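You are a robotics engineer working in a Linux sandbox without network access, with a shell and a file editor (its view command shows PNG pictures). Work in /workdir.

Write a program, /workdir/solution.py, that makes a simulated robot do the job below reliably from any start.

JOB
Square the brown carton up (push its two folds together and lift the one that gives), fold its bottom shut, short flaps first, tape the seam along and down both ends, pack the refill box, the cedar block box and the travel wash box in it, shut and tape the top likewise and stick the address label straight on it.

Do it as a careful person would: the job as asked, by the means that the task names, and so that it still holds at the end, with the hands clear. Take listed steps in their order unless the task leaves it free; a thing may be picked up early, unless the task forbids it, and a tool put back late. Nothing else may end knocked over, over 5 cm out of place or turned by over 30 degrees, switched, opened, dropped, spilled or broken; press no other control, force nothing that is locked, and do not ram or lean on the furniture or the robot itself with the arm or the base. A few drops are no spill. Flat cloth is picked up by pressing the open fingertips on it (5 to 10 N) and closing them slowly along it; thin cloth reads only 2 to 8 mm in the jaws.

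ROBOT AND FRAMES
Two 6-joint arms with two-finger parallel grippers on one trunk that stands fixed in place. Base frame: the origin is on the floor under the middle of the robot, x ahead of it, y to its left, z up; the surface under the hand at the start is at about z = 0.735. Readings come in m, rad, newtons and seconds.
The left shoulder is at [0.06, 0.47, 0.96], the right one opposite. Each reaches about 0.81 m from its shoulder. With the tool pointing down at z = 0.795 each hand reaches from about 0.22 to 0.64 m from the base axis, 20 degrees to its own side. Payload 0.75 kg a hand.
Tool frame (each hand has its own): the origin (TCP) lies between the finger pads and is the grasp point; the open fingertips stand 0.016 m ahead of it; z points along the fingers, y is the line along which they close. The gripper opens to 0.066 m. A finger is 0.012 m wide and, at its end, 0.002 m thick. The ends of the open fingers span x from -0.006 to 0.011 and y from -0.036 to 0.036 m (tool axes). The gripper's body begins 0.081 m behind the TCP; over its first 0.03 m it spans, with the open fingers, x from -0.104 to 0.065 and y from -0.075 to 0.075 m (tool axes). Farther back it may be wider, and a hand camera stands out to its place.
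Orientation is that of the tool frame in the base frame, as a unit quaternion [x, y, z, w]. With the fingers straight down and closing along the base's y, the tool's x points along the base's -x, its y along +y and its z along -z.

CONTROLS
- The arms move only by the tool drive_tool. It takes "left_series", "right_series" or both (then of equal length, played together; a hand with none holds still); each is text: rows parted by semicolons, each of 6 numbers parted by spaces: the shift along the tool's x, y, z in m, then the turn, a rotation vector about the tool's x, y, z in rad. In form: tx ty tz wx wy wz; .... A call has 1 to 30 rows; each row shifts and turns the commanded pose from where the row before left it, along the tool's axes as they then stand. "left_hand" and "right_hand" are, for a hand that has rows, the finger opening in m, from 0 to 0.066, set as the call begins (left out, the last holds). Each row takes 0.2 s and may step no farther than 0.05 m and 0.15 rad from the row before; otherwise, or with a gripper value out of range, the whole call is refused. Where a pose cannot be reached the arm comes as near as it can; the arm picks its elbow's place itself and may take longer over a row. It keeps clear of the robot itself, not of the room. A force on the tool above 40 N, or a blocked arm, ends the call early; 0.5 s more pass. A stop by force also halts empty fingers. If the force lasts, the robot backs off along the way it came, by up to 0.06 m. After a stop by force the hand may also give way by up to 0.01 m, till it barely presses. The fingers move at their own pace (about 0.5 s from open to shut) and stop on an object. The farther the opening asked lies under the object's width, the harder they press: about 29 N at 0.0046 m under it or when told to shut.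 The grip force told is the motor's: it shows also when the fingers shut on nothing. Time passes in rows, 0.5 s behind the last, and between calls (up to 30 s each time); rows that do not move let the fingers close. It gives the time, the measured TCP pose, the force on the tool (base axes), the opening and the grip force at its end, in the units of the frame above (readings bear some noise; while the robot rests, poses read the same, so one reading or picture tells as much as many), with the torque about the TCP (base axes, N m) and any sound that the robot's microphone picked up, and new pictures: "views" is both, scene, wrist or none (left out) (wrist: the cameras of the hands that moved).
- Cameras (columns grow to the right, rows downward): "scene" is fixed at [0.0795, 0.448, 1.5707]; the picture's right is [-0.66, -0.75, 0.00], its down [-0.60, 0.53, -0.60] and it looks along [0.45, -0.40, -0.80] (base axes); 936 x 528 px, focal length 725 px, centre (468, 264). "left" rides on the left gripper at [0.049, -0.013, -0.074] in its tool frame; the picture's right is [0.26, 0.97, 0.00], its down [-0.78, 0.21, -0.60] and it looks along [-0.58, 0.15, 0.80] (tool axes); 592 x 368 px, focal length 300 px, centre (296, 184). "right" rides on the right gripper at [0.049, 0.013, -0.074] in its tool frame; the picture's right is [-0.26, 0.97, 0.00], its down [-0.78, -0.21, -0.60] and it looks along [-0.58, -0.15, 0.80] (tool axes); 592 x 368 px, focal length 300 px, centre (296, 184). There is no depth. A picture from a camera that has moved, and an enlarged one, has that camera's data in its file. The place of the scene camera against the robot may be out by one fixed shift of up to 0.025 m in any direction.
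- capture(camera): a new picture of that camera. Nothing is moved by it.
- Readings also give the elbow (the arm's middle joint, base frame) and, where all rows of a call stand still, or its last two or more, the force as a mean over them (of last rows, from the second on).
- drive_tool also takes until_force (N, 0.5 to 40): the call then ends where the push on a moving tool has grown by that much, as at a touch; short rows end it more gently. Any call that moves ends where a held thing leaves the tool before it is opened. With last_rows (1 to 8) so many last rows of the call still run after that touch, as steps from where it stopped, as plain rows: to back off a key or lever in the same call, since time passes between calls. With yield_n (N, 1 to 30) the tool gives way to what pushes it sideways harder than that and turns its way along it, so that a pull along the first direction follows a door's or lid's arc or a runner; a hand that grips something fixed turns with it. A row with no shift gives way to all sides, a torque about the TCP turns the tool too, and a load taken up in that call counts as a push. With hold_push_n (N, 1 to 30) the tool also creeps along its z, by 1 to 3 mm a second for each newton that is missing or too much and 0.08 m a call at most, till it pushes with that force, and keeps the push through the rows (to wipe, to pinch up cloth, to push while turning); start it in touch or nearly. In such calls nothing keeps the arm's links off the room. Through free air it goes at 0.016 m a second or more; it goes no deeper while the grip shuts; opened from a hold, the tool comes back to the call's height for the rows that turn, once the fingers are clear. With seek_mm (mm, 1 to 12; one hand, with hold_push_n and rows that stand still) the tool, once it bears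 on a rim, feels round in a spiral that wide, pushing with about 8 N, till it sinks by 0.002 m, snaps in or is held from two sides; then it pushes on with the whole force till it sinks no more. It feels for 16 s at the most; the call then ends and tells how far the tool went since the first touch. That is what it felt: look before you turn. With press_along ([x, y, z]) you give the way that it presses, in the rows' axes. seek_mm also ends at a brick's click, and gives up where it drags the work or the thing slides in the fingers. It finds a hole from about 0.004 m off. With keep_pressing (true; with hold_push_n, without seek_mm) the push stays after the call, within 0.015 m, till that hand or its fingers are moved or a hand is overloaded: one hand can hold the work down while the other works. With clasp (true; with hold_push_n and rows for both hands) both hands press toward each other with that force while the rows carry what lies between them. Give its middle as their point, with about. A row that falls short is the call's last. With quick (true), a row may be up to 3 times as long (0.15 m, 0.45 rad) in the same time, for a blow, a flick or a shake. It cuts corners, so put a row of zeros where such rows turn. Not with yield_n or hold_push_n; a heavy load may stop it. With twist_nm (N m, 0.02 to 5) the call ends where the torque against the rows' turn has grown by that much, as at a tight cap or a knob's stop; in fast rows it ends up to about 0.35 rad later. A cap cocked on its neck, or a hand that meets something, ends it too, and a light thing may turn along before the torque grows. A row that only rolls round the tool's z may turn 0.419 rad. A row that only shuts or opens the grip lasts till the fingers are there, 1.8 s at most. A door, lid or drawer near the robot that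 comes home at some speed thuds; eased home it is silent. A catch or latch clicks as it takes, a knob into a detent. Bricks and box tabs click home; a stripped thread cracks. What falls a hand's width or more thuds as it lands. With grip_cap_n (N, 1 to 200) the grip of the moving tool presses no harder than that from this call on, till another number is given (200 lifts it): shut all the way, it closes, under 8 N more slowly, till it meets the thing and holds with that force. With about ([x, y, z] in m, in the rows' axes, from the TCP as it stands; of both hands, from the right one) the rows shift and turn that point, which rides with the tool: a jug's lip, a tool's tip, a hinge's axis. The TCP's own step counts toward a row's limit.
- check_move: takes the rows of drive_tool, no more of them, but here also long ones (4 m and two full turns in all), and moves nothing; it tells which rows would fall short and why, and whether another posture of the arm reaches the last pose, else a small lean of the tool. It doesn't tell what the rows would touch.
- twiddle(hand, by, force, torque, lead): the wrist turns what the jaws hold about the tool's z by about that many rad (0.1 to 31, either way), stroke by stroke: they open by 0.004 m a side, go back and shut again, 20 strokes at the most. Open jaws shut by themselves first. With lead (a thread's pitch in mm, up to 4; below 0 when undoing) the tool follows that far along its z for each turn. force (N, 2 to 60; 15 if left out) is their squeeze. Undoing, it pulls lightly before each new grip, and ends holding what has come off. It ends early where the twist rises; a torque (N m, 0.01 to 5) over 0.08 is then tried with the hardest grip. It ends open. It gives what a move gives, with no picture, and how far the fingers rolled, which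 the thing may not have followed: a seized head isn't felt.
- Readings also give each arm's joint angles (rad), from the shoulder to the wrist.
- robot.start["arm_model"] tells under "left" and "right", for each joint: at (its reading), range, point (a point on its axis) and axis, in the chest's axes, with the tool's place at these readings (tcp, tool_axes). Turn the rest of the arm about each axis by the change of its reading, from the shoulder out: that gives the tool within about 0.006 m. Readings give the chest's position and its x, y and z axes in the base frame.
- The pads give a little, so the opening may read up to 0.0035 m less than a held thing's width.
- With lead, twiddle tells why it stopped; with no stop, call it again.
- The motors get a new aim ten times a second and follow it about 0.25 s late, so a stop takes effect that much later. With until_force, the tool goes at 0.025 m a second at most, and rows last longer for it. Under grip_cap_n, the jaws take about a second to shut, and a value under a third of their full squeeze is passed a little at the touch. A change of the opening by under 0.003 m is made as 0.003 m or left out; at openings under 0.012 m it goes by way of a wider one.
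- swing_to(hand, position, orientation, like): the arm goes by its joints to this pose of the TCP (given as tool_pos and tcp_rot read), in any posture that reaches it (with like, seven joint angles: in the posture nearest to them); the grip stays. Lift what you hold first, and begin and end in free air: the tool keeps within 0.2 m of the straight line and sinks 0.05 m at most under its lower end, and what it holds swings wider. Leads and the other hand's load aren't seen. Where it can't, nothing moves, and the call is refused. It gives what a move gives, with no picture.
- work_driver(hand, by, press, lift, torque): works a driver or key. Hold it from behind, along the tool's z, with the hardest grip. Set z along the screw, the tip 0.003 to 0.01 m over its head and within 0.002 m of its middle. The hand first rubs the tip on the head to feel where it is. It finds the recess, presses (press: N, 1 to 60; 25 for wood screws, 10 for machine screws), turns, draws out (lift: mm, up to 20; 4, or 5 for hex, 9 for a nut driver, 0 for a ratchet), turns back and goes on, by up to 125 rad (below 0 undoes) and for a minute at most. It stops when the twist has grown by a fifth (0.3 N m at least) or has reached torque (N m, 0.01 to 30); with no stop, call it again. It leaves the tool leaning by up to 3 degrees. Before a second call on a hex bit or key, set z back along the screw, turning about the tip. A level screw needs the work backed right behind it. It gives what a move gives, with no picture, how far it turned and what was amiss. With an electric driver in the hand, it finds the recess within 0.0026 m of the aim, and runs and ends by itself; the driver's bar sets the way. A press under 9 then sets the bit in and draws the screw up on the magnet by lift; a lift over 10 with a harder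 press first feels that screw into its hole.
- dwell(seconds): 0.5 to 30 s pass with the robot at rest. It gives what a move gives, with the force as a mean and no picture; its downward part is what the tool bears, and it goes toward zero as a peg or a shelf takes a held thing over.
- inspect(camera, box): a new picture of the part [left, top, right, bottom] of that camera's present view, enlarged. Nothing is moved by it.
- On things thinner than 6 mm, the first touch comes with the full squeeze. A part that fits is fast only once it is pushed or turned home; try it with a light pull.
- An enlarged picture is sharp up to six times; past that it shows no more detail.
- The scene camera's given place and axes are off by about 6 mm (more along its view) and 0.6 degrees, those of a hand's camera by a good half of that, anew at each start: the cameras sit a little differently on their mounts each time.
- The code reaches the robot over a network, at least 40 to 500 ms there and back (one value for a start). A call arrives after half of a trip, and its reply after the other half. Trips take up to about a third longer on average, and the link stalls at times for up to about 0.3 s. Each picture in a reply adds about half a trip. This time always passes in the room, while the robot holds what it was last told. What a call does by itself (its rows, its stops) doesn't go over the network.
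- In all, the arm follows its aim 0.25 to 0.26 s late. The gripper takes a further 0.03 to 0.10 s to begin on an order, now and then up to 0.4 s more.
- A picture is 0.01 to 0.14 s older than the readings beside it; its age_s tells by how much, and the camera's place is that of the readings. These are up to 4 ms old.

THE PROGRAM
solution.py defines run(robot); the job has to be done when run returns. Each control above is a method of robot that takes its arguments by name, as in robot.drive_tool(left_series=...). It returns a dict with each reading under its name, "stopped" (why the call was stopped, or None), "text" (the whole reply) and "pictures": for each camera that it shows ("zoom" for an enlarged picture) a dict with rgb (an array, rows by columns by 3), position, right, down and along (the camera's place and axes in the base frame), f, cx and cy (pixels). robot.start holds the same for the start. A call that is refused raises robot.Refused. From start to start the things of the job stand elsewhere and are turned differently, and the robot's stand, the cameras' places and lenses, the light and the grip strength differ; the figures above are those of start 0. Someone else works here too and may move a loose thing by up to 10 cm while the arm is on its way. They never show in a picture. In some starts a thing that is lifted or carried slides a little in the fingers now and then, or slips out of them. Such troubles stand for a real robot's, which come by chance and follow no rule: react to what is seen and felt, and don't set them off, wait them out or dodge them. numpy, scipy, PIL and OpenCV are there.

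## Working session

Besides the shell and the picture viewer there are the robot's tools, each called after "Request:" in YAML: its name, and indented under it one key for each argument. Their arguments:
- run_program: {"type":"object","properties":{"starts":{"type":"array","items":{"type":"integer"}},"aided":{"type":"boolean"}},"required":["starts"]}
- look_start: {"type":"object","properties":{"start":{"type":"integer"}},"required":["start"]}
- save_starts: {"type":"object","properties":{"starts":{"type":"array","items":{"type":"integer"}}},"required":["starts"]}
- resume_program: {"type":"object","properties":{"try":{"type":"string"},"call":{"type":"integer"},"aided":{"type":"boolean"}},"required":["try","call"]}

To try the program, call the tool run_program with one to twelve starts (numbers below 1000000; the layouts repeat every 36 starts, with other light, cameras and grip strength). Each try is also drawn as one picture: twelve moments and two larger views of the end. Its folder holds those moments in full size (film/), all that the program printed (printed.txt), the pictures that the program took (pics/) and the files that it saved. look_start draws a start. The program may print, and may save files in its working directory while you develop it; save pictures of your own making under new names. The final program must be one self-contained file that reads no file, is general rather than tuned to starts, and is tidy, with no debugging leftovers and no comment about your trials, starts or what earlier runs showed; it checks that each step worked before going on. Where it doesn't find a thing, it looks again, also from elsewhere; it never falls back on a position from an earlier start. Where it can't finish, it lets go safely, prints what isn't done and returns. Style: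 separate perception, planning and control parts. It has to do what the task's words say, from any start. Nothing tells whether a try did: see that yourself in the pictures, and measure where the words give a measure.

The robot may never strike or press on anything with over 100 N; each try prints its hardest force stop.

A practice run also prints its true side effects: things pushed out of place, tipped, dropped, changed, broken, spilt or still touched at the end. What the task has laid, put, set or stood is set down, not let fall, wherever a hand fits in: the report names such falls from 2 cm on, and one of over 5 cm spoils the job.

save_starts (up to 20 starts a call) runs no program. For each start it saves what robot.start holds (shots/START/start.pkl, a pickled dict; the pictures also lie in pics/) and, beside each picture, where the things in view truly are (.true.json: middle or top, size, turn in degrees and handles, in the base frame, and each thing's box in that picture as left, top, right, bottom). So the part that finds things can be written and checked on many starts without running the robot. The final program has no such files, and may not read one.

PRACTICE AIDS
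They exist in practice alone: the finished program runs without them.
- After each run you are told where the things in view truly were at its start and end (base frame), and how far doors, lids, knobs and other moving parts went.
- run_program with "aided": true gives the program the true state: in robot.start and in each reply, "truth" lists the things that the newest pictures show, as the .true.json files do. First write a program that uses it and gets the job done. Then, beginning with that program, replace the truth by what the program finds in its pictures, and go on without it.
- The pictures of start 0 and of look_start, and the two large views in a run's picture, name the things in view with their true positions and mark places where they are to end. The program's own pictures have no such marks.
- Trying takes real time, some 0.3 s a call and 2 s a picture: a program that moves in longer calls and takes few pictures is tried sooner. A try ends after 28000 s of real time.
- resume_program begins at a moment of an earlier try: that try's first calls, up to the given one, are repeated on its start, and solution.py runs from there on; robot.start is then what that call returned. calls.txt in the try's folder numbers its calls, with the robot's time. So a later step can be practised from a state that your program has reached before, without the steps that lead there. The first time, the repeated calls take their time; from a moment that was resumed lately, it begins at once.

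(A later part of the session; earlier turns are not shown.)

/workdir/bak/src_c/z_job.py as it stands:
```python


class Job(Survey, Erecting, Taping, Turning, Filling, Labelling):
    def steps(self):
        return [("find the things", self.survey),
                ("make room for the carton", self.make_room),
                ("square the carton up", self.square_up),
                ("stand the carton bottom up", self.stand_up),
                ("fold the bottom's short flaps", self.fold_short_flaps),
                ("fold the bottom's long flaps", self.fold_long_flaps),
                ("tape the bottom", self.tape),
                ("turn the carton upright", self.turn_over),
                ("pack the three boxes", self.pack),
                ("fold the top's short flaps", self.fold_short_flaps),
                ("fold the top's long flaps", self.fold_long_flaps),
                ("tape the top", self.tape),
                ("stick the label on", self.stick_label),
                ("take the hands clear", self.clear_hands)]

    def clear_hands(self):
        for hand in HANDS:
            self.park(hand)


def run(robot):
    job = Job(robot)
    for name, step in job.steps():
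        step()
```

```bash
cd /workdir && cat src/f_control.py src/z_job.py dev/shim.py build.py
```

```text
# ----------------------------------------------------------------------------
# Control: soft arms that follow paths and press with a wanted force
# ----------------------------------------------------------------------------
JOINT_STIFFNESS = vec(78, 400, 160, 80, 110, 20)
JOINT_LAG = vec(4.5, 12.5, 8, 2.8, 2.2, 4.5) * 1e-3
Payload = namedtuple("Payload", "weight centre contact")
NO_PAYLOAD = Payload(0, np.zeros(3), np.zeros(3))
GUN_PAYLOAD = Payload(5, GUN_IN_HAND.p + 0.01 * GUN_IN_HAND.R[:, 0], ROLLER_IN_HAND)


def between(first, second, share):
    return Pose(first.p + share * (second.p - first.p),
                first.R @ turn(share * turn_between(first.R, second.R)))


def step_count(first, second, shift, angle):
    return max(1, int(np.ceil(max(np.linalg.norm(second.p - first.p) / shift,
                                  np.linalg.norm(turn_between(first.R, second.R)) / angle) - 1e-6)))


class Arm:
    """What one arm was told and what it reads. Poses and `joints` are true ones, not the motors'."""

    def __init__(self, hand, world, reading):
        self.hand, self.world = hand, world
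        self.read(reading)
        self.goal = self.motors
        self.command = None
        self.in_step = False
        self.way, self.trim = np.zeros(6), np.zeros(6)
        self.force = NO_FORCE
        self.carry(None)

    def carry(self, name, balls=(), payload=NO_PAYLOAD):
        """Takes up what the hand holds, and the balls that cover it."""
        self.cargo, self.held, self.payload, self.width = name, balls, payload, self.opening

    def read(self, reading):
        hand = self.hand
        pose = Pose(vec(*reading[hand + "_tool_pos"]),
                    Rotation.from_quat(reading[hand + "_tcp_rot"]).as_matrix())
        self.motors = nearest_posture(hand, pose, np.delete(reading[hand + "_joint angles"], 2))
        self.opening = reading[hand + "_grip_width"]
        self.squeeze = reading[hand + "_grasp_force"]
        self.felt = vec(*reading[hand + "_wrist_force"])

    @property
    def joints(self):
        return self.world.true_joints(self.hand, self.motors)

    @property
    def aimed_joints(self):
        return self.world.true_joints(self.hand, self.goal)

    @property
    def pose(self):
        return tool_pose(self.hand, self.joints)

    @property
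    def aim(self):
        return tool_pose(self.hand, self.aimed_joints)

    @property
    def tips(self):
        return self.pose.p + FINGERTIP * self.pose.R[:, 2]

    @property
    def push(self):
        """The force with which the hand, or what it holds, presses; reckoned from how far the joints give."""
        lever = self.aim.R @ self.payload.contact
        slopes = jacobian(self.hand, self.goal)
        give = (slopes[:3] + np.cross(slopes[3:].T, lever).T).T / (JOINT_STIFFNESS * JOINT_LAG)[:, None]
        return self.force + np.linalg.lstsq(give, (self.goal - self.motors) / JOINT_LAG, rcond=None)[0]

    def motors_for(self, joints):
        return 2 * joints - self.world.true_joints(self.hand, joints)

    def command_for(self, goal, way, force):
        """The pose to command so that the arm, with its sag and friction, gets to the goal and presses."""
        rotation = tool_pose(self.hand, goal).R
        weight, centre, contact = self.payload
        load = np.r_[force + weight * Z,
                     np.cross(rotation @ contact, force) + np.cross(rotation @ centre, weight * Z)]
        stretch = UPPER_ARM * np.sin(goal[1] + UPPER_ARM_BEND) + FOREARM * np.sin(goal[1] + goal[2])
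        sag = vec(0, 0.015 + 0.052 * (stretch - 0.45), 0.008, 0, 0.004, 0)
        joints = goal + JOINT_LAG * way - sag + self.trim + jacobian(self.hand, goal).T @ load / JOINT_STIFFNESS
        return tool_pose(self.hand, np.clip(joints, JOINT_LOW + vec(0.01, 0.01, 0.19, 0.01, 0.01, 0.01),
                                            JOINT_HIGH - 0.01))

    def plan(self, goals, force):
        """Goal, way of the joints and command for each row, while the force goes to the given one."""
        rows, last, way = [], self.goal, self.way
        for count, goal in enumerate(goals, 1):
            way = np.clip(way + np.clip((goal - last) / 0.002, -1, 1), -1, 1)
            pressing = self.force + (force - self.force) * count / len(goals)
            rows.append((goal, way, self.command_for(goal, way, pressing)))
            last = goal
        return rows

    def stopped(self, on_line=None):
        """Takes up that the robot has set the command back to about where the tool is."""
        self.goal, self.way, self.force, self.in_step = self.motors, np.zeros(6), NO_FORCE, False
        measured = tool_pose(self.hand, self.motors)
        if on_line is None:
            self.command = between(measured, self.command_for(self.motors, self.way, NO_FORCE), 0.5)
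        else:
            first, second = on_line
            line = second.p - first.p
            self.command = Pose(first.p + line * ((measured.p - first.p) @ line) / (line @ line + 1e-10), second.R)


class Control:
    def __init__(self, robot, world):
        self.robot, self.world = robot, world
        self.arms = {hand: Arm(hand, world, robot.start) for hand in HANDS}
        self.planner = Planner(world, self.arms)
        self.sounds = []

    def call(self, tool, **arguments):
        reply = getattr(self.robot, tool)(**arguments)
        if "left_tool_pos" in reply:
            for arm in self.arms.values():
                arm.read(reply)
        for line in re.findall(r"heard: (.*)", reply["text"]):
            self.sounds += line.split(", ")
        return reply

    def view(self, picture, camera):
        return self.world.view(picture, camera, {hand: arm.motors for hand, arm in self.arms.items()},
                               {hand: arm.opening for hand, arm in self.arms.items()})

    def capture(self, camera):
        return self.view(self.call("capture", camera=camera)["pictures"][camera], camera)

    def get_in_step(self, hand):
        """Gives the arm an absolute command, so that the rows after it start from a known pose."""
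        arm = self.arms[hand]
        arm.command = arm.command_for(arm.goal, arm.way, NO_FORCE)
        self.call("swing_to", hand=hand, position=arm.command.p.tolist(),
                  orientation=Rotation.from_matrix(arm.command.R).as_quat().tolist(),
                  like=np.insert(arm.goal, 2, 0).tolist())
        arm.in_step = True

    def play(self, goals, grip=None, force=None, **options):
        """Runs the arms through equally many sets of motor angles. Tells whether they got to the end."""
        arms = [self.arms[hand] for hand in goals]
        grip, force = grip or {}, force or {}
        plans = [arm.plan(goals[arm.hand], force.get(arm.hand, arm.force)) for arm in arms]
        rows = [[(arm.goal, arm.way, arm.command) for arm in arms]]
        for row in zip(*plans):
            last = rows[-1]
            count = max(step_count(old[2], new[2], 0.048, 0.145) for old, new in zip(last, row))
            rows += [[(new[0], new[1], between(old[2], new[2], part / count)) for old, new in zip(last, row)]
                     for part in range(1, count + 1)]
        for arm in arms:
            arm.force = force.get(arm.hand, arm.force)
        for start in range(0, len(rows) - 1, 30):
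            chunk = rows[start:start + 31]
            for index, arm in enumerate(arms):
                poses = [row[index][2] for row in chunk]
                options[arm.hand + "_series"] = "; ".join(
                    " ".join(f"{value:.6f}" for value in np.r_[(new.p - old.p) @ old.R, turn_between(old.R, new.R)])
                    for old, new in zip(poses, poses[1:]))
                if arm.hand in grip:
                    options[arm.hand + "_hand"] = grip[arm.hand]
                arm.goal, arm.way, arm.command = chunk[-1][index]
            reply = self.call("drive_tool", views="none", **options)
            dev_motion(arms, reply)
            halt = reply["stopped"] or ""
            short = [arm for arm in arms if f"{arm.hand} hand out of reach" in reply["text"]]
            for index, arm in enumerate(arms):
                if "row's line" in halt:
                    row = int(re.search(r"row (\d+)", halt).group(1))
                    arm.stopped((chunk[row - 1][index][2], chunk[row][index][2]))
                elif halt or arm in short:
                    arm.stopped()
            for arm in arms:
                if arm.cargo and ("left the tool" in halt or arm.opening < arm.width - 0.012):
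                    raise Slipped(f"the {arm.cargo} slipped out of the hand")
            if halt or short:
                return False
        return True

    def move_both(self, paths, speed=0.03, turning=0.12, hold=0, **options):
        """Moves the tools along straight lines through their poses; speeds are in m and rad per row."""
        paths = {hand: [self.arms[hand].aim] + ([path] if isinstance(path, Pose) else list(path))
                 for hand, path in paths.items()}
        joints = {hand: [self.arms[hand].aimed_joints] for hand in paths}
        for leg in range(len(next(iter(paths.values()))) - 1):
            count = max(step_count(*path[leg:leg + 2], speed, turning) for path in paths.values())
            for hand, path in paths.items():
                for part in range(1, count + 1):
                    pose = between(*path[leg:leg + 2], part / count)
                    joints[hand].append(nearest_posture(hand, pose, joints[hand][-1]))
        goals = {hand: [self.arms[hand].motors_for(q) for q in series[1:] + series[-1:] * hold]
                 for hand, series in joints.items()}
        arrived = self.play(goals, **options)
        for hand, path in paths.items():
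            if not arrived and np.linalg.norm(self.arms[hand].pose.p - path[-1].p) > 0.03:
                raise Failed(f"the {hand} hand was stopped on its way")
        return arrived

    def move(self, hand, path, grip=None, force=None, **options):
        return self.move_both({hand: path}, grip=None if grip is None else {hand: grip},
                              force=None if force is None else {hand: force}, **options)

    def shift(self, hand, shift, **options):
        return self.move(hand, shifted(self.arms[hand].aim, shift), **options)

    def stay(self, hands, rows, **options):
        """Keeps the aim while the grip or the force changes."""
        return self.play({hand: [self.arms[hand].goal] * rows for hand in hands}, **options)

    def grip(self, hand, opening, rows=4, most=200):
        """Opens or shuts the fingers, which press with `most` newtons at the most from then on."""
        self.stay([hand], rows, grip={hand: opening}, grip_cap_n=most)

    def settle(self, *hands, tolerance=0.0015):
        """Trims the command until the tools, in free air, are where they are aimed."""
        for _ in range(2):
            arms = [arm for arm in map(self.arms.get, hands) if np.linalg.norm(arm.pose.p - arm.aim.p) > tolerance]
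            for arm in arms:
                error = arm.goal - arm.motors
                error[np.abs(error) < 0.002] = 0
                arm.trim = arm.trim + np.clip(error * np.where(error * arm.way > 0, 0.9, 0.6), -0.03, 0.03)
                arm.way = np.where(error, np.sign(error), arm.way)
            if arms:
                self.stay([arm.hand for arm in arms], 1)

    def touch_down(self, hands, most=0.026):
        """Goes on lowering tools in short steps until each stays behind, and then aims at that height."""
        def lag(hand):
            return self.arms[hand].pose.p[2] - self.arms[hand].aim.p[2]

        least = {hand: lag(hand) for hand in hands}
        for _ in range(int(most / 0.002)):
            dev("  lag", [(lag(hand), self.arms[hand].felt[2]) for hand in hands])
            least = {hand: min(least[hand], lag(hand)) for hand in hands}
            free = [hand for hand in hands if lag(hand) < least[hand] + 0.0035]
            if not free:
                self.move_both({hand: shifted(self.arms[hand].aim, lag(hand) * Z) for hand in hands})
                return
            self.move_both({hand: shifted(self.arms[hand].aim, -0.002 * Z) for hand in free})
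        raise Failed("the hand found nothing to touch")

    def travel(self, hand, target, grip=None, ignore=(), flipped=False):
        """Goes round everything to a pose or to true joint angles."""
        arm = self.arms[hand]
        end = postures(hand, target)[flipped] if isinstance(target, Pose) else target
        if joint_margin(end) < 0:
            raise Failed(f"the {hand} arm cannot take the pose it needs")
        for _ in range(3):
            if not arm.in_step:
                self.get_in_step(hand)
            arm.opening = max(arm.opening, grip or 0)
            stops = [arm.aimed_joints] + self.planner.route(hand, arm.aimed_joints, end, ignore)
            line = np.vstack([joint_line(a, b, 0.01)[1:] for a, b in zip(stops, stops[1:])])
            poses, picked = tool_pose(hand, np.vstack([stops[0], line])), [0]
            for index in range(1, len(line)):
                last = picked[-1]
                if (np.linalg.norm(poses.p[index] - poses.p[last]) > 0.033
                        or np.vdot(poses.R[index], poses.R[last]) < 1 + 2 * np.cos(0.115)
                        or np.abs(line[index] - line[last]).max() > 0.13):
                    picked.append(index)
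            goals = [arm.motors_for(line[index - 1]) for index in picked[1:] + [len(line)]]
            arm.trim = np.zeros(6)
            arrived = self.play({hand: goals}, None if grip is None else {hand: grip}, {hand: NO_FORCE})
            if arrived and np.abs(arm.motors - arm.goal).max() < 0.3:
                return
            arm.stopped()
        raise Failed(f"the {hand} arm did not get where it was sent")


class Eyes:
    """Takes pictures, from other places if need be, and brings the estimate up to date."""

    def __init__(self, control):
        self.control, self.world, self.planner = control, control.world, control.planner
        self.random = np.random.default_rng(3)

    def examine(self, view, names):
        found = {name for name in names if self.world.see(view, name)}
        dev_seen(self.world, view, names, found)
        return found

    def zoom(self, points):
        """An enlarged scene picture that shows the points."""
        view = self.control.view(self.control.robot.start["pictures"]["scene"], "scene")
        pixels = view.project(self.world.camera_pose(view), points)[0]
        size = vec(*view.size[::-1])
        half = size * np.clip(((np.ptp(pixels, axis=0) + 40) / size).max(), 0.2, 0.99) / 2
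        middle = np.clip((pixels.min(0) + pixels.max(0)) / 2, half, size - half - 1)
        box = [int(value) for value in np.r_[middle - half, middle + half]]
        return self.control.view(self.control.call("inspect", camera="scene", box=box)["pictures"]["zoom"], "scene")

    def glance(self, hand, name):
        """Looks at a thing from where the hand is, and trusts this picture over the earlier ones."""
        self.world.estimate.loosen(name, np.r_[0.002, 0.002, 0.01, np.zeros(len(self.world.estimate[name]) - 3)])
        return bool(self.examine(self.control.capture(hand), [name]))

    def look(self, hand, points, roam=0.0, distance=0.3, side=NO_FORCE):
        """A picture of a place from near the present posture or, with `roam`, from a varied one."""
        near = self.control.arms[hand].joints
        if roam or side.any() or near[4] < 0:
            tips = flat(0.6 * points.mean(0) + 0.4 * SHOULDER[hand]) + 1.02 * Z
            near = postures(hand, Pose(tips, DOWN))[0]
            near = near + roam * self.random.uniform(-1, 1, 6) * vec(0.3, 0.3, 0.4, 1.2, 0.6, 2)
        near = np.clip(near, JOINT_LOW + 0.3, JOINT_HIGH - 0.3)
        near[4] = max(near[4], 0.3)
        self.control.travel(hand, self.planner.viewpoint(hand, points, near, distance, 1 + roam + 3 * side.any(), side))
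        self.control.stay([hand], 1)
        return self.control.capture(hand)

    def locate(self, name, hand):
        """Finds a thing again with a hand's camera; it need not be where it was."""
        for attempt in range(6):
            corners = self.world.corners(name)
            points = corners[::len(corners) // 24 + 1]
            if attempt:
                self.examine(self.control.capture("scene"), [name])
                self.world.estimate.loosen(name, self.world.estimate.spread(name) + 0.003 * attempt)
            if self.examine(self.look(hand, points, min(attempt / 2, 1), 0.3 + 0.03 * attempt), [name]):
                return
        raise Failed(f"the {name} is not to be found")




class Job(Survey, Erecting, Taping, Filling, Labelling):
    def steps(self):
        return [("find the things", self.survey),
                ("make room for the carton", self.make_room),
                ("square the carton up", self.square_up),
                ("stand the carton bottom up", self.stand_up),
                ("fold the bottom's short flaps", self.fold_short_flaps),
                ("fold the bottom's long flaps", self.fold_long_flaps),
                ("tape the bottom", self.tape),
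                ("turn the carton upright", self.turn_over),
                ("pack the three boxes", self.pack),
                ("fold the top's short flaps", self.fold_short_flaps),
                ("fold the top's long flaps", self.fold_long_flaps),
                ("tape the top", self.tape),
                ("stick the label on", self.stick_label),
                ("take the hands clear", self.clear_hands)]

    def clear_hands(self):
        for hand in HANDS:
            self.park(hand)


def run(robot):
    job = Job(robot)
    for name, step in job.steps():
        step()
# ---- development only ----
import builtins, pickle, os, sys, time, traceback
np.set_printoptions(precision=4,suppress=True,linewidth=220)
_log=open('log.txt','w') if 'runs' in os.getcwd() else None
def log(*a): builtins.print(*a,file=_log,flush=True)
class Spy:
    def __init__(s,robot,n=0):
        s.robot=robot; s.start=robot.start; s.Refused=robot.Refused; s.n=n; s.truth={}; s.t=0; s.take(robot.start)
    def take(s,r):
        s.t=r.get('time',s.t)
        for t in r.get('truth') or []: s.truth[t['name'].replace('brown carton','c')]=dict(t,at=s.n)
    def __getattr__(s,name):
        if name.startswith('__'): raise AttributeError(name)
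        def f(**k):
            r=getattr(s.robot,name)(**k); s.n+=1; s.take(r)
            if r.get('stopped') and 'was asked' not in r['stopped']: log('   STOP',s.n,r['stopped'][:90])
            for l in r['text'].split('\n'):
                if 'reach' in l or ('heard' in l and set(l.split('heard: ')[1].split(', '))!={'rip'}): log('   !!',s.n,l[:170])
            return r
        return f
SPY=None; JOB=None; FITS=[]
def fmt(v):
    if isinstance(v,dict): return ' '.join(fmt(x) for x in v.values())
    if isinstance(v,(list,tuple)): return ' '.join(fmt(x) for x in v)
    if isinstance(v,np.ndarray): return '['+' '.join(fmt(x) for x in v)+']'
    if isinstance(v,(float,np.floating)): return '%.1f'%(v*1000) if abs(v)<0.45 else '%.3g'%v
    return str(v)
def cstate():
    o=[]
    for n,t in SPY.truth.items():
        if t['at']!=SPY.n: continue
        if n=='c': o.append(f"C{t['centre']} y{t['yaw']:.0f} t{t['tilt']}")
        elif n.startswith('c ') and 'now' in t and abs(t['now'])>0.5 and n not in('c back wall','c right wall'): o.append(''.join(w[0] for w in n.split()[1:])+f"={t['now']:.0f}")
    return ' '.join(sorted(o))
def dev(*a,truth=False):
    if truth and SPY.truth: SPY.capture(camera='scene')
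    log(SPY.n,fmt(list(a)),cstate() if truth else '')
def dev_zoom(point,size):
    if SPY.truth:
        JOB.eyes.zoom(block(np.full(3,size),point)); log(SPY.n,'  zoom')
def dev_shot(cam):
    if SPY.truth: SPY.capture(camera=cam); log(SPY.n,'  shot',cam)
MOT=[]
def dev_motion(arms,r):
    for a in arms: MOT.append((SPY.n,a.hand,a.goal.copy(),a.way.copy(),a.trim.copy(),a.force.copy(),a.motors.copy(),a.payload.weight,a.felt.copy(),bool(r['stopped'])))
def box_truth(name,site):
    if not SPY.truth: return ''
    SPY.capture(camera='scene'); t=SPY.truth.get(name)
    if t is None or t['at']<SPY.n-1: return 'unseen'
    return [site.local(vec(*t['centre'])),'yaw',int(np.degrees(wrap(np.radians(t['yaw'])-site.state[2],np.pi))),'tilt',t['tilt']]
def gun_truth(site):
    if not SPY.truth or 'gun' not in OPT: return ''
    if 'cams' in OPT: SPY.capture(camera='right')
    if 'zoom' in OPT: JOB.eyes.zoom(block(np.full(3,0.24),site.at(0,0,site.top)))
    else: SPY.capture(camera='scene')
    g=SPY.truth['red tape gun']
    if g['at']<SPY.n-2: return 'unseen'
    t=true_state(JOB.world,'carton'); sh=''
    if t is not None: sh=' c(%.0f %.0f %.0f)'%(*(1000*site.local(vec(*t[:2],0))[:2]),np.degrees(wrap(t[2]-site.state[2],np.pi)))
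    u=-site.along; ey=site.across; d=vec(*g['centre'])-vec(*g['handles'][0])
    ga=np.arctan2(d@u,-d[2])+np.arctan2(0.017,0.0935); ro=np.arcsin(d@ey/0.0935)
    gx=unit((-Z*np.cos(ga)+u*np.sin(ga))*np.cos(ro)+ey*np.sin(ro)); gy=-u*np.cos(ga)-Z*np.sin(ga)
    r=site.local(vec(*g['centre'])+0.1415*gx-0.051*gy)-site.top*Z
    return '| gam %.0f roll %.0f tilt %d roller (%.0f %.0f %.0f)'%(np.degrees(ga),np.degrees(ro),g['tilt'],*(1000*r))+sh+(' T%d'%SPY.truth['c']['tilt'] if SPY.truth['c']['tilt']!=90 else '')+' '+' '.join(x for x in cstate().split() if x[:3] in (('bbf','fbf') if site.stance!='upright' else ('btf','ftf')) and x[-2:]!='90')
def dev_fit(w,name,fit,u,share): FITS.append((name,fit,u,share))
TN={'flat carton':'c','leaflet':'carton leaflet','gun':'red tape gun','label':'address label'}
def true_state(w,name):
    T=SPY.truth; fresh=lambda k: k in T and T[k]['at']==SPY.n
    if name=='carton' and w.carton.stance!='lying':
        for a,b in (('c','c back wall'),('c front top flap','c back top flap'),('c front bottom flap','c back bottom flap'),('c left wall','c right wall')):
            if fresh(a) and fresh(b):
                k='pivot' if 'flap' in a else 'centre'; A,B=vec(*T[a].get(k,T[a]['centre'])),vec(*T[b].get(k,T[b]['centre']))
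                return np.r_[(A+B)[:2]/2,np.radians(T['c']['yaw']) if fresh('c') else bearing(B-A) if 'left' in a else w.estimate[name][2]]
        return None
    k='c' if name=='carton' else TN.get(name,name)
    if fresh(k): return np.r_[T[k]['centre'][:2],np.radians(T[k]['yaw']+90*(name=='label'))]
def dev_seen(w,view,names,found):
    o=[]
    for n in names:
        f=[x for x in FITS if x[0]==n]
        if not f: continue
        t=true_state(w,n) if n in found else None; e=''
        if t is not None: d=w.estimate[n][:3]-t; e='(%.0f %.0f %.0f)'%(d[0]*1000,d[1]*1000,np.degrees(wrap(d[2],np.pi)))
        if n=='carton' and n in found: e+=' '+str(np.degrees(w.estimate[n][3:]).round().astype(int))
        o.append(f"{n[:3]}{'' if n in found else '?'}{'*'*(len(f)-1)} {f[-1][3]:.2f}{e}")
    log(SPY.n,'  see',view.camera[0],' '.join(o) or f'none {list(names)[:1]}')
    if FITS and _log:
        sys.path.insert(0,'/workdir/dev'); im=np.clip(view.rgb,0,255).astype(np.uint8).copy()
        for n,fit,u,share in FITS:
            for part in np.split(fit.corners(u)[0],fit.cuts): cv2.polylines(im,[cv2.convexHull(np.clip(part,-9e3,9e3).astype(np.int32))],True,(0,255,0) if n in found else (255,0,255),1)
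        os.makedirs('fits',exist_ok=True); cv2.imwrite(f'fits/{SPY.n:04d}_{view.camera}.jpg',im[...,::-1])
    FITS.clear()
class Pk(pickle.Pickler):
    def persistent_id(s,o):
        if o is SPY: return 'SPY'
        if isinstance(o,type) and globals().get(o.__name__) is o: return o.__name__
class Un(pickle.Unpickler):
    def persistent_load(s,k): return globals()[k]
def run(robot):
    global SPY,JOB
    SPY=Spy(robot); first=0
    if 'resume' in OPT:
        def miss(e): return sum(np.abs(np.delete(robot.start[h+'_joint angles'],2)-e[1][0].arms[h].motors).sum() for h in HANDS)
        k,(JOB,SPY.n,tr,pics)=min(((k,Un(open(f'/workdir/runs/{r}/state{k}.pkl','rb')).load()) for r,k in (x.split(':') for x in OPT['resume'].split(','))),key=miss)
        first=int(k)+1; SPY.truth=dict(tr,**SPY.truth); SPY.start=dict(SPY.start,pictures=pics)
    else: JOB=Job(SPY)
    steps=JOB.steps()
    if 'test' in globals(): steps=test(JOB,steps)
    for k,(name,step) in list(enumerate(steps))[first:min(int(OPT.get('to',99))+1,first+int(OPT.get('n',99)))]:
        t=time.process_time()
        try:
            try: step()
            finally: _log and pickle.dump(MOT,open('motion.pkl','wb'))
        except Exception as e:
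            log('FAILED',k,name,repr(e),'' if isinstance(e,Failed) else traceback.format_exc()[-900:]); print('FAILED',k,name,repr(e))
            if 'giveup' in OPT: JOB.give_up()
            return
        log(f'=== {k} {name} done: call {SPY.n} t {SPY.t:.0f} cpu {time.process_time()-t:.0f}')
        if _log: Pk(open(f'state{k}.pkl','wb')).dump((JOB,SPY.n,SPY.truth,SPY.start['pictures'])); open(f'state{k}.txt','w').write(str(SPY.n))
    print('ALL DONE')
"""build.py final | build.py dev [to=STEP] [resume=RUN:STEP] [test=FILE] [pics=1]"""
import glob,sys,re,os,pickle
def source(upto='z',dev=False):
    s=''.join(open(f).read() for f in sorted(glob.glob('/workdir/src/[a-z]_*.py')) if f.split('/')[-1][0]<=upto).rstrip()+'\n'
    return s if dev else re.sub(r'(?m)^ *dev(_\w+)?\(.*\n','',s)
if __name__=='__main__':
    s=source(); open('/workdir/dev/core.py','w').write(s)
    if sys.argv[1]=='dev':
        o=dict(a.split('=') for a in sys.argv[2:])
        s=source(dev=True)+f'\n\nOPT={o!r}\n'+open('/workdir/dev/shim.py').read()
        if 'test' in o: s+='\n'+open(o['test']).read()
        if 'resume' in o:
            for r,k in (x.split(':') for x in o['resume'].split(',')): print('resume',r,'call',open(f'/workdir/runs/{r}/state{k}.txt').read())
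    open('/workdir/solution.py','w').write(s)
    compile(s,'solution.py','exec'); print('built',len(s.split('\n')),'lines')
```

```bash
cd /workdir && sed -n 1,430p src/g_steps.py
```

```text
# ----------------------------------------------------------------------------
# The job
# ----------------------------------------------------------------------------
SURVEY_SPOTS = {"right": [(0.42, -0.4), (0.56, -0.3), (0.42, -0.08), (0.5, -0.25), (0.55, -0.05)],
                "left": [(0.42, 0.3), (0.55, 0.15), (0.4, 0.05), (0.55, 0.33), (0.55, 0.0)]}
# Heights over the table at which the left and the right fingertip are tried on the folds.
FOLD_HEIGHTS = [(0.0022, 0.0087), (0.0022, 0.0072), (0.0037, 0.0087), (0.0022, 0.0102), (0.001, 0.0072),
                (0.0037, 0.0072), (0.001, 0.0087), (0.0037, 0.0102)]
GENTLE_GRIP = 14


class Workbench:
    """What all steps share: the robot, the estimate of the things, and the plainest moves."""

    def __init__(self, robot):
        self.world = World()
        self.estimate = self.world.estimate
        self.control = Control(robot, self.world)
        self.arms, self.planner = self.control.arms, self.control.planner
        self.eyes = Eyes(self.control)
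        self.layout = Layout(self.world, self.planner)
        self.gun_home, self.gun_in_hand = None, GUN_IN_HAND

    def site(self, name="carton"):
        return Site(self.estimate[name], self.world.carton.stance)

    def park(self, hand):
        self.control.travel(hand, PARKED[hand])

    def approach(self, hand, name, pose_for, **options):
        """Brings a hand to a pose that goes by a thing, and looks from there whether the thing is still in place."""
        doubted = False
        for _ in range(5):
            wanted = pose_for()
            self.control.travel(hand, wanted, **options)
            self.control.stay([hand], 1)
            if not (self.eyes.glance(hand, name) or doubted):
                self.eyes.locate(name, hand)
                doubted = np.linalg.norm(pose_for().p - wanted.p) < 0.015
            elif step_count(wanted, pose_for(), 0.02, 0.15) == 1:
                self.control.move(hand, pose_for())
                self.control.settle(hand)
                return
        raise Failed(f"the {name} does not stay in one place")

    def expect_flaps(self, long, short, spread=0.08):
        """Takes up how the upper flaps now stand, and that the work may have nudged the carton."""
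        flaps = np.radians([long[0], short, long[1], short])
        shear_spread = max(self.estimate.spread("carton")[3], 0.04)
        self.estimate.set("carton", np.r_[self.estimate["carton"][:4], flaps],
                          np.r_[0.006, 0.006, 0.03, shear_spread, np.where(flaps > 0.1, spread, 0.02)])

    def expect_carton(self, stance, place, shear, flaps, spread):
        self.world.carton.stance = stance
        self.estimate.set("carton", np.r_[place, np.radians(np.r_[shear, flaps])],
                          np.r_[spread, spread, 5 * spread, 0.07, np.full(4, 0.01)])
        self.world.known.add("carton")


class Survey(Workbench):
    def survey(self):
        """Finds all things, and learns the errors of the arms and the cameras from how they show."""
        pictures = self.control.robot.start["pictures"]
        for hand in HANDS:
            self.world.find_fingers(self.control.view(pictures[hand], hand), self.arms[hand].opening)
        self.eyes.examine(self.control.view(pictures["scene"], "scene"), REGIONS)
        square = block(vec(0.2, 0.26, 0))[::2]
        for round_ in range(3):
            self.park("left")
            for hand, spots in SURVEY_SPOTS.items():
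                for spot in spots:
                    self.eyes.examine(self.eyes.look(hand, square + vec(*spot, TABLE), 1, 0.33 + 0.04 * round_), REGIONS)
                self.park(hand)
            self.eyes.examine(self.control.capture("scene"), REGIONS)
            if self.world.sought <= {"leaflet"}:
                self.gun_home = self.estimate["gun"].copy()
                return
        raise Failed("not found: " + ", ".join(sorted(self.world.sought)))


class Handling(Workbench):
    """Taking up and setting down the boxes and the gun."""

    def holds(self, hand, width):
        return abs(self.arms[hand].opening - width + 0.001) < 0.005

    def take_box(self, name, hand, end, grasp):
        """Takes a box and lifts it a little; tells whether it is in the hand."""
        arm, control, size = self.arms[hand], self.control, BOX_SIZES[name]

        def state():
            return np.r_[self.estimate[name][:2], end[2] + wrap(self.estimate[name][2] - end[2], np.pi)]

        control.travel(hand, shifted(box_pose(end, grasp), 0.06 * Z), grip=WIDE_OPEN)
        control.stay([hand], 1)
        if not self.eyes.glance(hand, name):
            self.eyes.locate(name, hand)
            control.travel(hand, shifted(box_pose(end, grasp), 0.06 * Z))
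        if np.linalg.norm(vec(1, 1, 0.1) * (state() - end)) > 0.015:
            return False
        pose = box_pose(state(), grasp)
        control.move(hand, shifted(pose, 0.04 * Z))
        control.settle(hand)
        if control.move(hand, pose, speed=0.015):
            control.settle(hand)
            control.grip(hand, 0, 8, GENTLE_GRIP)
        dev("box", name, grasp, arm.opening, arm.squeeze, arm.pose.p - pose.p)
        if not any(self.holds(hand, width) for width in size[1:]):
            control.grip(hand, WIDE_OPEN)
            control.move(hand, shifted(pose, 0.07 * Z))
            self.estimate.loosen(name, [0.015, 0.015, 0.3])
            self.eyes.locate(name, hand)
            return False
        middle, forward = vec(*state()[:2], TABLE + size[2] / 2), heading(state()[2])
        arm.carry(name, [np.r_[(middle + side * (size[0] / 2 - 0.025) * forward - pose.p) @ pose.R, 0.033]
                         for side in (-1, 0, 1)])
        self.world.known.discard(name)
        control.move(hand, shifted(pose, 0.06 * Z), speed=0.015)
        return True

    def move_box(self, name):
        """Carries a box to a free place; it may also find it elsewhere than it was thought to be."""
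        hand, end, grasp, place = self.layout.box_move(name)
        if not self.take_box(name, hand, end, grasp):
            return
        pose, control = box_pose(place, grasp), self.control
        control.travel(hand, shifted(pose, 0.06 * Z))
        control.settle(hand)
        control.move(hand, shifted(pose, -0.001 * Z), speed=0.012)
        self.arms[hand].carry(None)
        control.grip(hand, WIDE_OPEN, 3)
        self.estimate.set(name, place, [0.004, 0.004, 0.05])
        self.world.known.add(name)
        control.move(hand, shifted(pose, 0.06 * Z), hold=1)
        if not self.eyes.glance(hand, name):
            self.eyes.locate(name, hand)
        if hand == "right":
            self.park(hand)

    def take_gun(self):
        """Takes the gun by its handle and lifts it a little."""
        arm, control = self.arms["right"], self.control
        for _ in range(4):
            self.approach("right", "gun", lambda: shifted(gun_grasp(self.world.place("gun")), 0.06 * Z), grip=0.055)
            pose = gun_grasp(self.world.place("gun"))
            if control.move("right", pose, speed=0.02):
                control.settle("right")
                control.grip("right", 0, 5)
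            dev("gun", arm.opening, arm.pose.p - pose.p)
            if self.holds("right", GUN_HANDLE):
                self.world.known.discard("gun")
                arm.carry("tape gun", GUN_BALLS, GUN_PAYLOAD)
                control.move("right", shifted(pose, 0.05 * Z), speed=0.02)
                return
            control.grip("right", 0.055)
            control.move("right", shifted(pose, 0.06 * Z))
            self.estimate.loosen("gun", [0.01, 0.01, 0.1])
        raise Failed("the tape gun could not be taken")

    def lay_gun(self, state):
        """Lowers the gun from over its place and lets go of it."""
        arm, control = self.arms["right"], self.control
        pose = gun_grasp(self.world.things["gun"].pose(state))
        control.move("right", shifted(pose, 0.05 * Z), speed=0.02)
        control.settle("right")
        arm.payload = GUN_PAYLOAD._replace(weight=2)
        control.move("right", pose, speed=0.008)
        arm.carry(None)
        control.grip("right", 0.055)
        self.estimate.set("gun", state, [0.008, 0.008, 0.06])
        self.world.known.add("gun")
        control.move("right", shifted(pose, 0.06 * Z), hold=1)
        self.eyes.locate("gun", "right")

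    def make_room(self):
        """Clears the places where the carton is going to be worked on."""
        place = self.layout.gun_place(self.gun_home, "bottom up")
        if np.linalg.norm(place - self.gun_home) > 1e-3:
            self.take_gun()
            self.lay_gun(place)
            self.park("right")
        for _ in range(10):
            names = [name for name in BOX_SIZES if self.layout.in_the_way(name) or not self.layout.packing_hold(name)]
            if not names:
                return
            self.move_box(min(names, key=lambda name: np.linalg.norm(self.world.place(name).p - SHOULDER["left"])))
        raise Failed("the boxes could not be moved out of the way")


class Erecting(Workbench):
    """From the flat carton to one that stands bottom up."""

    def draw_carton_near(self):
        """Slides the flat carton under two fingertips to where both hands can work on its folds."""
        control = self.control
        for _ in range(4):
            if np.linalg.norm(vec(1, 1, 0.2) * (self.layout.flat_place() - self.estimate["flat carton"])) < 0.016:
                return
            for hand in HANDS:
                self.approach(hand, "flat carton", lambda: self.site("flat carton").drag_finger(hand, 0.07), grip=0)
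            here, there = self.site("flat carton"), Site(self.layout.flat_place())
            control.move_both({hand: here.drag_finger(hand, 0.018) for hand in HANDS}, speed=0.02)
            control.touch_down(HANDS)
            height = {hand: self.arms[hand].tips[2] - TABLE for hand in HANDS}
            control.stay(HANDS, 2, force={hand: -6 * Z for hand in HANDS})
            control.move_both({hand: [here.toward(there, share).drag_finger(hand, height[hand])
                                      for share in (0.25, 0.5, 0.75, 1, 1.1)] for hand in HANDS}, speed=0.01)
            dev("drag", there.state - here.state, height, [arm.pose.p - arm.aim.p for arm in self.arms.values()])
            control.stay(HANDS, 1, force={hand: NO_FORCE for hand in HANDS})
            control.move_both({hand: there.drag_finger(hand, 0.09) for hand in HANDS}, hold=1)
            self.estimate.set("flat carton", there.state, [0.02, 0.02, 0.1])
            if not all([self.eyes.glance(hand, "flat carton") for hand in HANDS]):
                self.eyes.locate("flat carton", "left")
        raise Failed("the flat carton could not be drawn within reach")

    def square_up(self):
        control, outside = self.control, {"left": LEFT_FOLD - 0.018, "right": RIGHT_FOLD + 0.016}
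        for heights in FOLD_HEIGHTS:
            self.draw_carton_near()
            for hand, opening in (("left", 0), ("right", WIDE_OPEN)):
                self.approach(hand, "flat carton", grip=opening,
                              pose_for=lambda: self.site("flat carton").fold_finger(hand, outside[hand], 0.06))
            site = self.site("flat carton")
            control.move_both({hand: site.fold_finger(hand, outside[hand], 0.009) for hand in HANDS}, speed=0.02)
            control.touch_down(HANDS)
            table = {hand: self.on_fold(site, hand)[2] for hand in HANDS}
            dev("table", table)
            if (self.open_folds(site, {hand: table[hand] + height for hand, height in zip(HANDS, heights)})
                    and self.work_folds(site, table)):
                break
            control.stay(HANDS, 3, force={hand: NO_FORCE for hand in HANDS})
            control.move_both({hand: [site.fold_finger(hand, outside[hand] + 0.01 * MIRROR[hand], height)
                                      for height in (self.on_fold(site, hand)[2], 0.1)] for hand in HANDS}, speed=0.01)
            self.estimate.loosen("flat carton", [0.02, 0.02, 0.08])
        else:
            raise Failed("the carton's folds did not give")
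        self.world.known.discard("flat carton")
        self.expect_carton("lying", np.r_[site.at(0.145, 0, 0)[:2], site.state[2]], 85, [0] * 4, 0.015)
        self.park("right")
        self.eyes.locate("carton", "left")
        if abs(np.degrees(self.estimate["carton"][3]) - 87) > 14:
            raise Failed("the carton did not stay square")

    def on_fold(self, site, hand):
        """Where the fingertip that works on a fold is, in the carton's axes."""
        arm = self.arms[hand]
        outer = arm.pose.R[:, 1] * np.sign(arm.pose.R[:, 1] @ site.along)
        return site.local(arm.tips + WIDE_OPEN / 2 * outer * (hand == "right"))

    def open_folds(self, site, height):
        """Pushes the folds together and lifts the right one; tells whether it gave."""
        control = self.control

        def push(force, way):
            return {"left": force * unit(way), "right": -force * unit(way)}

        def gap():
            return np.linalg.norm(self.on_fold(site, "right") - self.on_fold(site, "left"))

        control.move_both({"left": site.fold_finger("left", LEFT_FOLD - 0.014, height["left"]),
                           "right": site.fold_finger("right", RIGHT_FOLD + 0.012, height["right"])}, speed=0.005)
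        control.settle(*HANDS, tolerance=0.0007)
        control.move_both({"left": site.fold_finger("left", LEFT_FOLD - 0.002, height["left"]),
                           "right": site.fold_finger("right", RIGHT_FOLD, height["right"])}, speed=0.005)
        control.stay(HANDS, 4, force=push(10, site.along))
        shut = gap()
        dev("pressed", shut, [self.on_fold(site, hand) - height[hand] * Z for hand in HANDS])
        if shut < RIGHT_FOLD - LEFT_FOLD - 0.015:
            return False
        control.move("right", site.fold_finger("right", RIGHT_FOLD - 0.003, height["right"] + 0.04), speed=0.005)
        for force in (14, 18, 22, 25):
            control.stay(HANDS, 7, force=push(force, site.along + 0.11 * Z))
            dev("push", force, shut - gap(), [self.on_fold(site, hand) - height[hand] * Z for hand in HANDS])
            if shut - gap() > 0.0022:
                return shut - gap() < 0.04
        return False

    def work_folds(self, site, table):
        """Opens the tube and folds it well past square, so that it springs back to square; tells whether it did."""
        control, left, side = self.control, self.arms["left"], 2 * HALF_WIDTH

        def right(angle, corner=RIGHT_FOLD, above=0.003):
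            edge = side * swing(X, Z, angle)
            return site.fold_finger("right", corner + edge[0], table["right"] + above + edge[2])

        for angles, force, down in (((20, 25, 30), 11, 0), (range(35, 61, 5), 9, 0), (range(65, 86, 5), 6, 0),
                                    ((90, 96), 5, 7)):
            corners = [RIGHT_FOLD - side * max(np.cos(np.radians(angle)), 0) for angle in angles]
            way = unit(2 * HALF_LENGTH * site.along + side * swing(site.along, Z, angles[-1]))
            control.move_both({"left": [site.fold_finger("left", corner - 0.222, table["left"] + 0.0025, max(25, angle - 48))
                                        for angle, corner in zip(angles, corners)],
                               "right": [right(angle, corner) for angle, corner in zip(angles, corners)]},
                              speed=0.012, force={"left": force * way, "right": -force * way - down * Z})
            dev("open", angles[-1], [arm.pose.p - arm.aim.p for arm in self.arms.values()], truth=True)
            if (left.pose.p - left.aim.p) @ site.along > 0.011:
                return False
        control.move("left", [site.fold_finger("left", *stop) for stop in ((-0.01, 0.02, 48), (-0.09, 0.1, 40), (-0.14, 0.2, 25))],
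                     force=NO_FORCE)
        control.move("right", [right(angle) for angle in range(100, 121, 5)], speed=0.01, force=-3 * site.along - 8 * Z)
        control.move("right", [right(angle) for angle in (125, 130, 135, 140, 142)], speed=0.01, force=-site.along - 5 * Z)
        dev("over", self.arms["right"].pose.p - self.arms["right"].aim.p, truth=True)
        control.move("right", [right(angle, above=0.008) for angle in range(142, 84, -5)], speed=0.01, force=NO_FORCE)
        control.shift("right", 0.08 * Z + 0.04 * site.along)
        return True

    def flap_hinge(self):
        """The middle of the hinge of the upper long bottom flap of the lying carton."""
        corner = 2 * HALF_WIDTH * swing(X, Z, np.degrees(self.estimate["carton"][3]))
        return self.site().at(corner[0], -LONG_HINGE, corner[2] + 1.5 * CARD)

    def stand_up(self):
        """Takes the lying carton by a bottom flap and stands it bottom up on the work spot."""
        control, arm = self.control, self.arms["left"]
        for _ in range(4):
            self.approach("left", "carton", grip=WIDE_OPEN,
                          pose_for=lambda: backed_off(self.site().flap_pinch(self.flap_hinge() + 0.04 * Z, 15), 0.07))
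            here, hinge = self.site(), self.flap_hinge()
            control.move("left", [backed_off(here.flap_pinch(hinge - 0.01 * Z, 15), back) for back in (0.055, 0)], speed=0.02)
            control.move("left", here.flap_pinch(hinge, 15), grip=0, hold=5)
            dev("pinch", arm.opening, arm.squeeze, truth=True)
            if 0.001 < arm.opening < 0.007:
                break
            control.grip("left", WIDE_OPEN)
            control.move("left", backed_off(arm.aim, 0.06))
            self.estimate.loosen("carton", [0.01, 0.01, 0.05, 0.05, 0, 0, 0, 0])
        else:
            raise Failed("the carton's flap could not be taken")
        there, shear = Site(WORK_SPOT["bottom up"], "bottom up"), np.degrees(self.estimate["carton"][3])
        standing = there.at(HALF_WIDTH * np.cos(np.radians(shear)), HALF_WIDTH + CARD / 2, there.long_hinge)
        path = [here.toward(there, share).flap_pinch(flat(hinge + share * (standing - hinge)) + (TABLE + height) * Z, pitch)
                for share, height, pitch in ((0, 0.265, 42), (0.5, 0.28, 60), (1, 0.28, 80), (1, 0.27, 97), (1, 0.226, 97))]
        control.move("left", path, speed=0.015, turning=0.08)
        control.move("left", there.flap_pinch(standing, 90), speed=0.005)
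        dev("stood", arm.opening, arm.pose.p - arm.aim.p)
        control.grip("left", 0.04)
        control.move("left", backed_off(arm.aim, 0.08))
        self.expect_carton("bottom up", there.state, shear, [0] * 4, 0.012)
        self.eyes.locate("carton", "left")


class Turning(Workbench):
    """Moving the standing carton between the shut fingers of both hands."""

    def move_clasp(self, here, there, stops, force, **options):
        """Each stop is the share of the way from here to there, the height, the turn and the fingers' gap."""
        paths = {hand: [here.toward(there, share).clasp(hand, *stop) for share, *stop in stops] for hand in HANDS}
        inward = here.toward(there, stops[-1][0]).across
        self.control.move_both(paths, force={hand: force * MIRROR[hand] * inward for hand in HANDS}, **options)

    def clasp_carton(self, height):
        self.approach("left", "carton", lambda: self.site().clasp("left", self.site().top + 0.06, 0, 0.05), grip=0)
        self.approach("right", "carton", lambda: self.site().clasp("right", self.site().top + 0.11, 0, 0.03), grip=0,
                      flipped=True)
        here = self.site()
        self.move_clasp(here, here, [(0, height, 0, 0.018)], 0)
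        self.control.settle(*HANDS)
        self.move_clasp(here, here, [(0, height, 0, 0)], 0, speed=0.008)
        self.move_clasp(here, here, [(0, height, 0, 0)], 12, hold=4)
        dev("clasp", [here.local(arm.tips) for arm in self.arms.values()], truth=True)
        return here

    def release_clasp(self, here, there, height, turned):
        self.move_clasp(here, there, [(1, height + 0.002, turned, 0.005)], 0, hold=2)
        self.move_clasp(here, there, [(1, height + 0.044, turned, 0.018), (1, 0.3, turned, 0.03)], 0)
        self.estimate.set("carton", np.r_[there.state, self.estimate["carton"][3:]],
                          np.r_[0.012, 0.012, 0.07, self.estimate.spread("carton")[3:]])
        self.park("right")

    def turn_over(self):
        """Clasps the carton between the hands and rolls it upright."""
        low = 0.12
        high = 2 * LONG_HINGE + FLAP + CARD - low
        here, there = self.clasp_carton(low), Site(WORK_SPOT["upright"], "upright")
        self.move_clasp(here, there, [(0, 0.2, 0, 0)], 12, speed=0.02)
        for angles in np.linspace(0, 183, 19)[1:].reshape(3, 6):
            self.move_clasp(here, there, [(angle / 183, 0.2, angle, 0) for angle in angles], 12)
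            dev("turn", np.linalg.norm(self.arms["left"].tips - self.arms["right"].tips), truth=True)
        self.move_clasp(here, there, [(1, high + 0.02, 183, 0)], 12, speed=0.02)
        self.move_clasp(here, there, [(1, high - 0.014, 183, 0)], 6, speed=0.008)
        dev("down", truth=True)
        self.expect_carton("upright", there.state, 90, [0] * 4, 0.012)
        self.release_clasp(here, there, high - 0.014, 183)
        self.eyes.locate("carton", "left")


class Folding(Turning):
    """Shuts the four flaps that are uppermost."""

    def centre_carton(self):
        """Brings the standing carton back to the work spot, if it has got away from there."""
        for _ in range(4):
            there = Site(WORK_SPOT[self.world.carton.stance], self.world.carton.stance)
            if np.linalg.norm(vec(1, 1, 0.15) * (there.state - self.site().state)) < 0.012:
                return
            dev("centre", there.state - self.site().state)
            if self.flap_angle(1) < 15:
                self.draw_by_flap(there)
            else:
                self.carry_between_hands(there)
            self.estimate.set("carton", np.r_[there.state, self.estimate["carton"][3:]],
                              np.r_[0.01, 0.01, 0.08, 0.04, self.estimate.spread("carton")[4:]])
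            self.eyes.locate("carton", "left")
        raise Failed("the carton could not be brought back to the work spot")

    def draw_by_flap(self, there):
        """Slides the carton by its upright back flap."""
        control, arm = self.control, self.arms["left"]

        def pinch(site):
            shear = self.estimate["carton"][3]
            return site.flap_pinch(site.at(HALF_WIDTH * np.cos(shear), HALF_WIDTH + CARD / 2, site.long_hinge), 90, 15)

        self.approach("left", "carton", lambda: backed_off(pinch(self.site()), 0.07), grip=0.05)
        here = self.site()
        control.move("left", pinch(here), speed=0.02)
        control.grip("left", 0)
        control.move("left", [shifted(pinch(here.toward(there, share)), lift * Z)
                              for share, lift in ((0, 0.003), (0.5, 0.003), (1, 0.003), (1, 0))], speed=0.008, turning=0.05)
        control.settle("left")
        control.grip("left", 0.04)
        control.move("left", backed_off(arm.aim, 0.08))

    def carry_between_hands(self, there):
        height = there.top - 0.025
        here = self.clasp_carton(height)
        self.move_clasp(here, there, [(0, height + 0.006, 0, 0), (1, height + 0.006, 0, 0), (1, height, 0, 0)], 8, speed=0.008)
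        self.release_clasp(here, there, height, 0)

    def fold_short_flaps(self):
        """Folds both short flaps in at once, so that the carton is not pushed away."""
```

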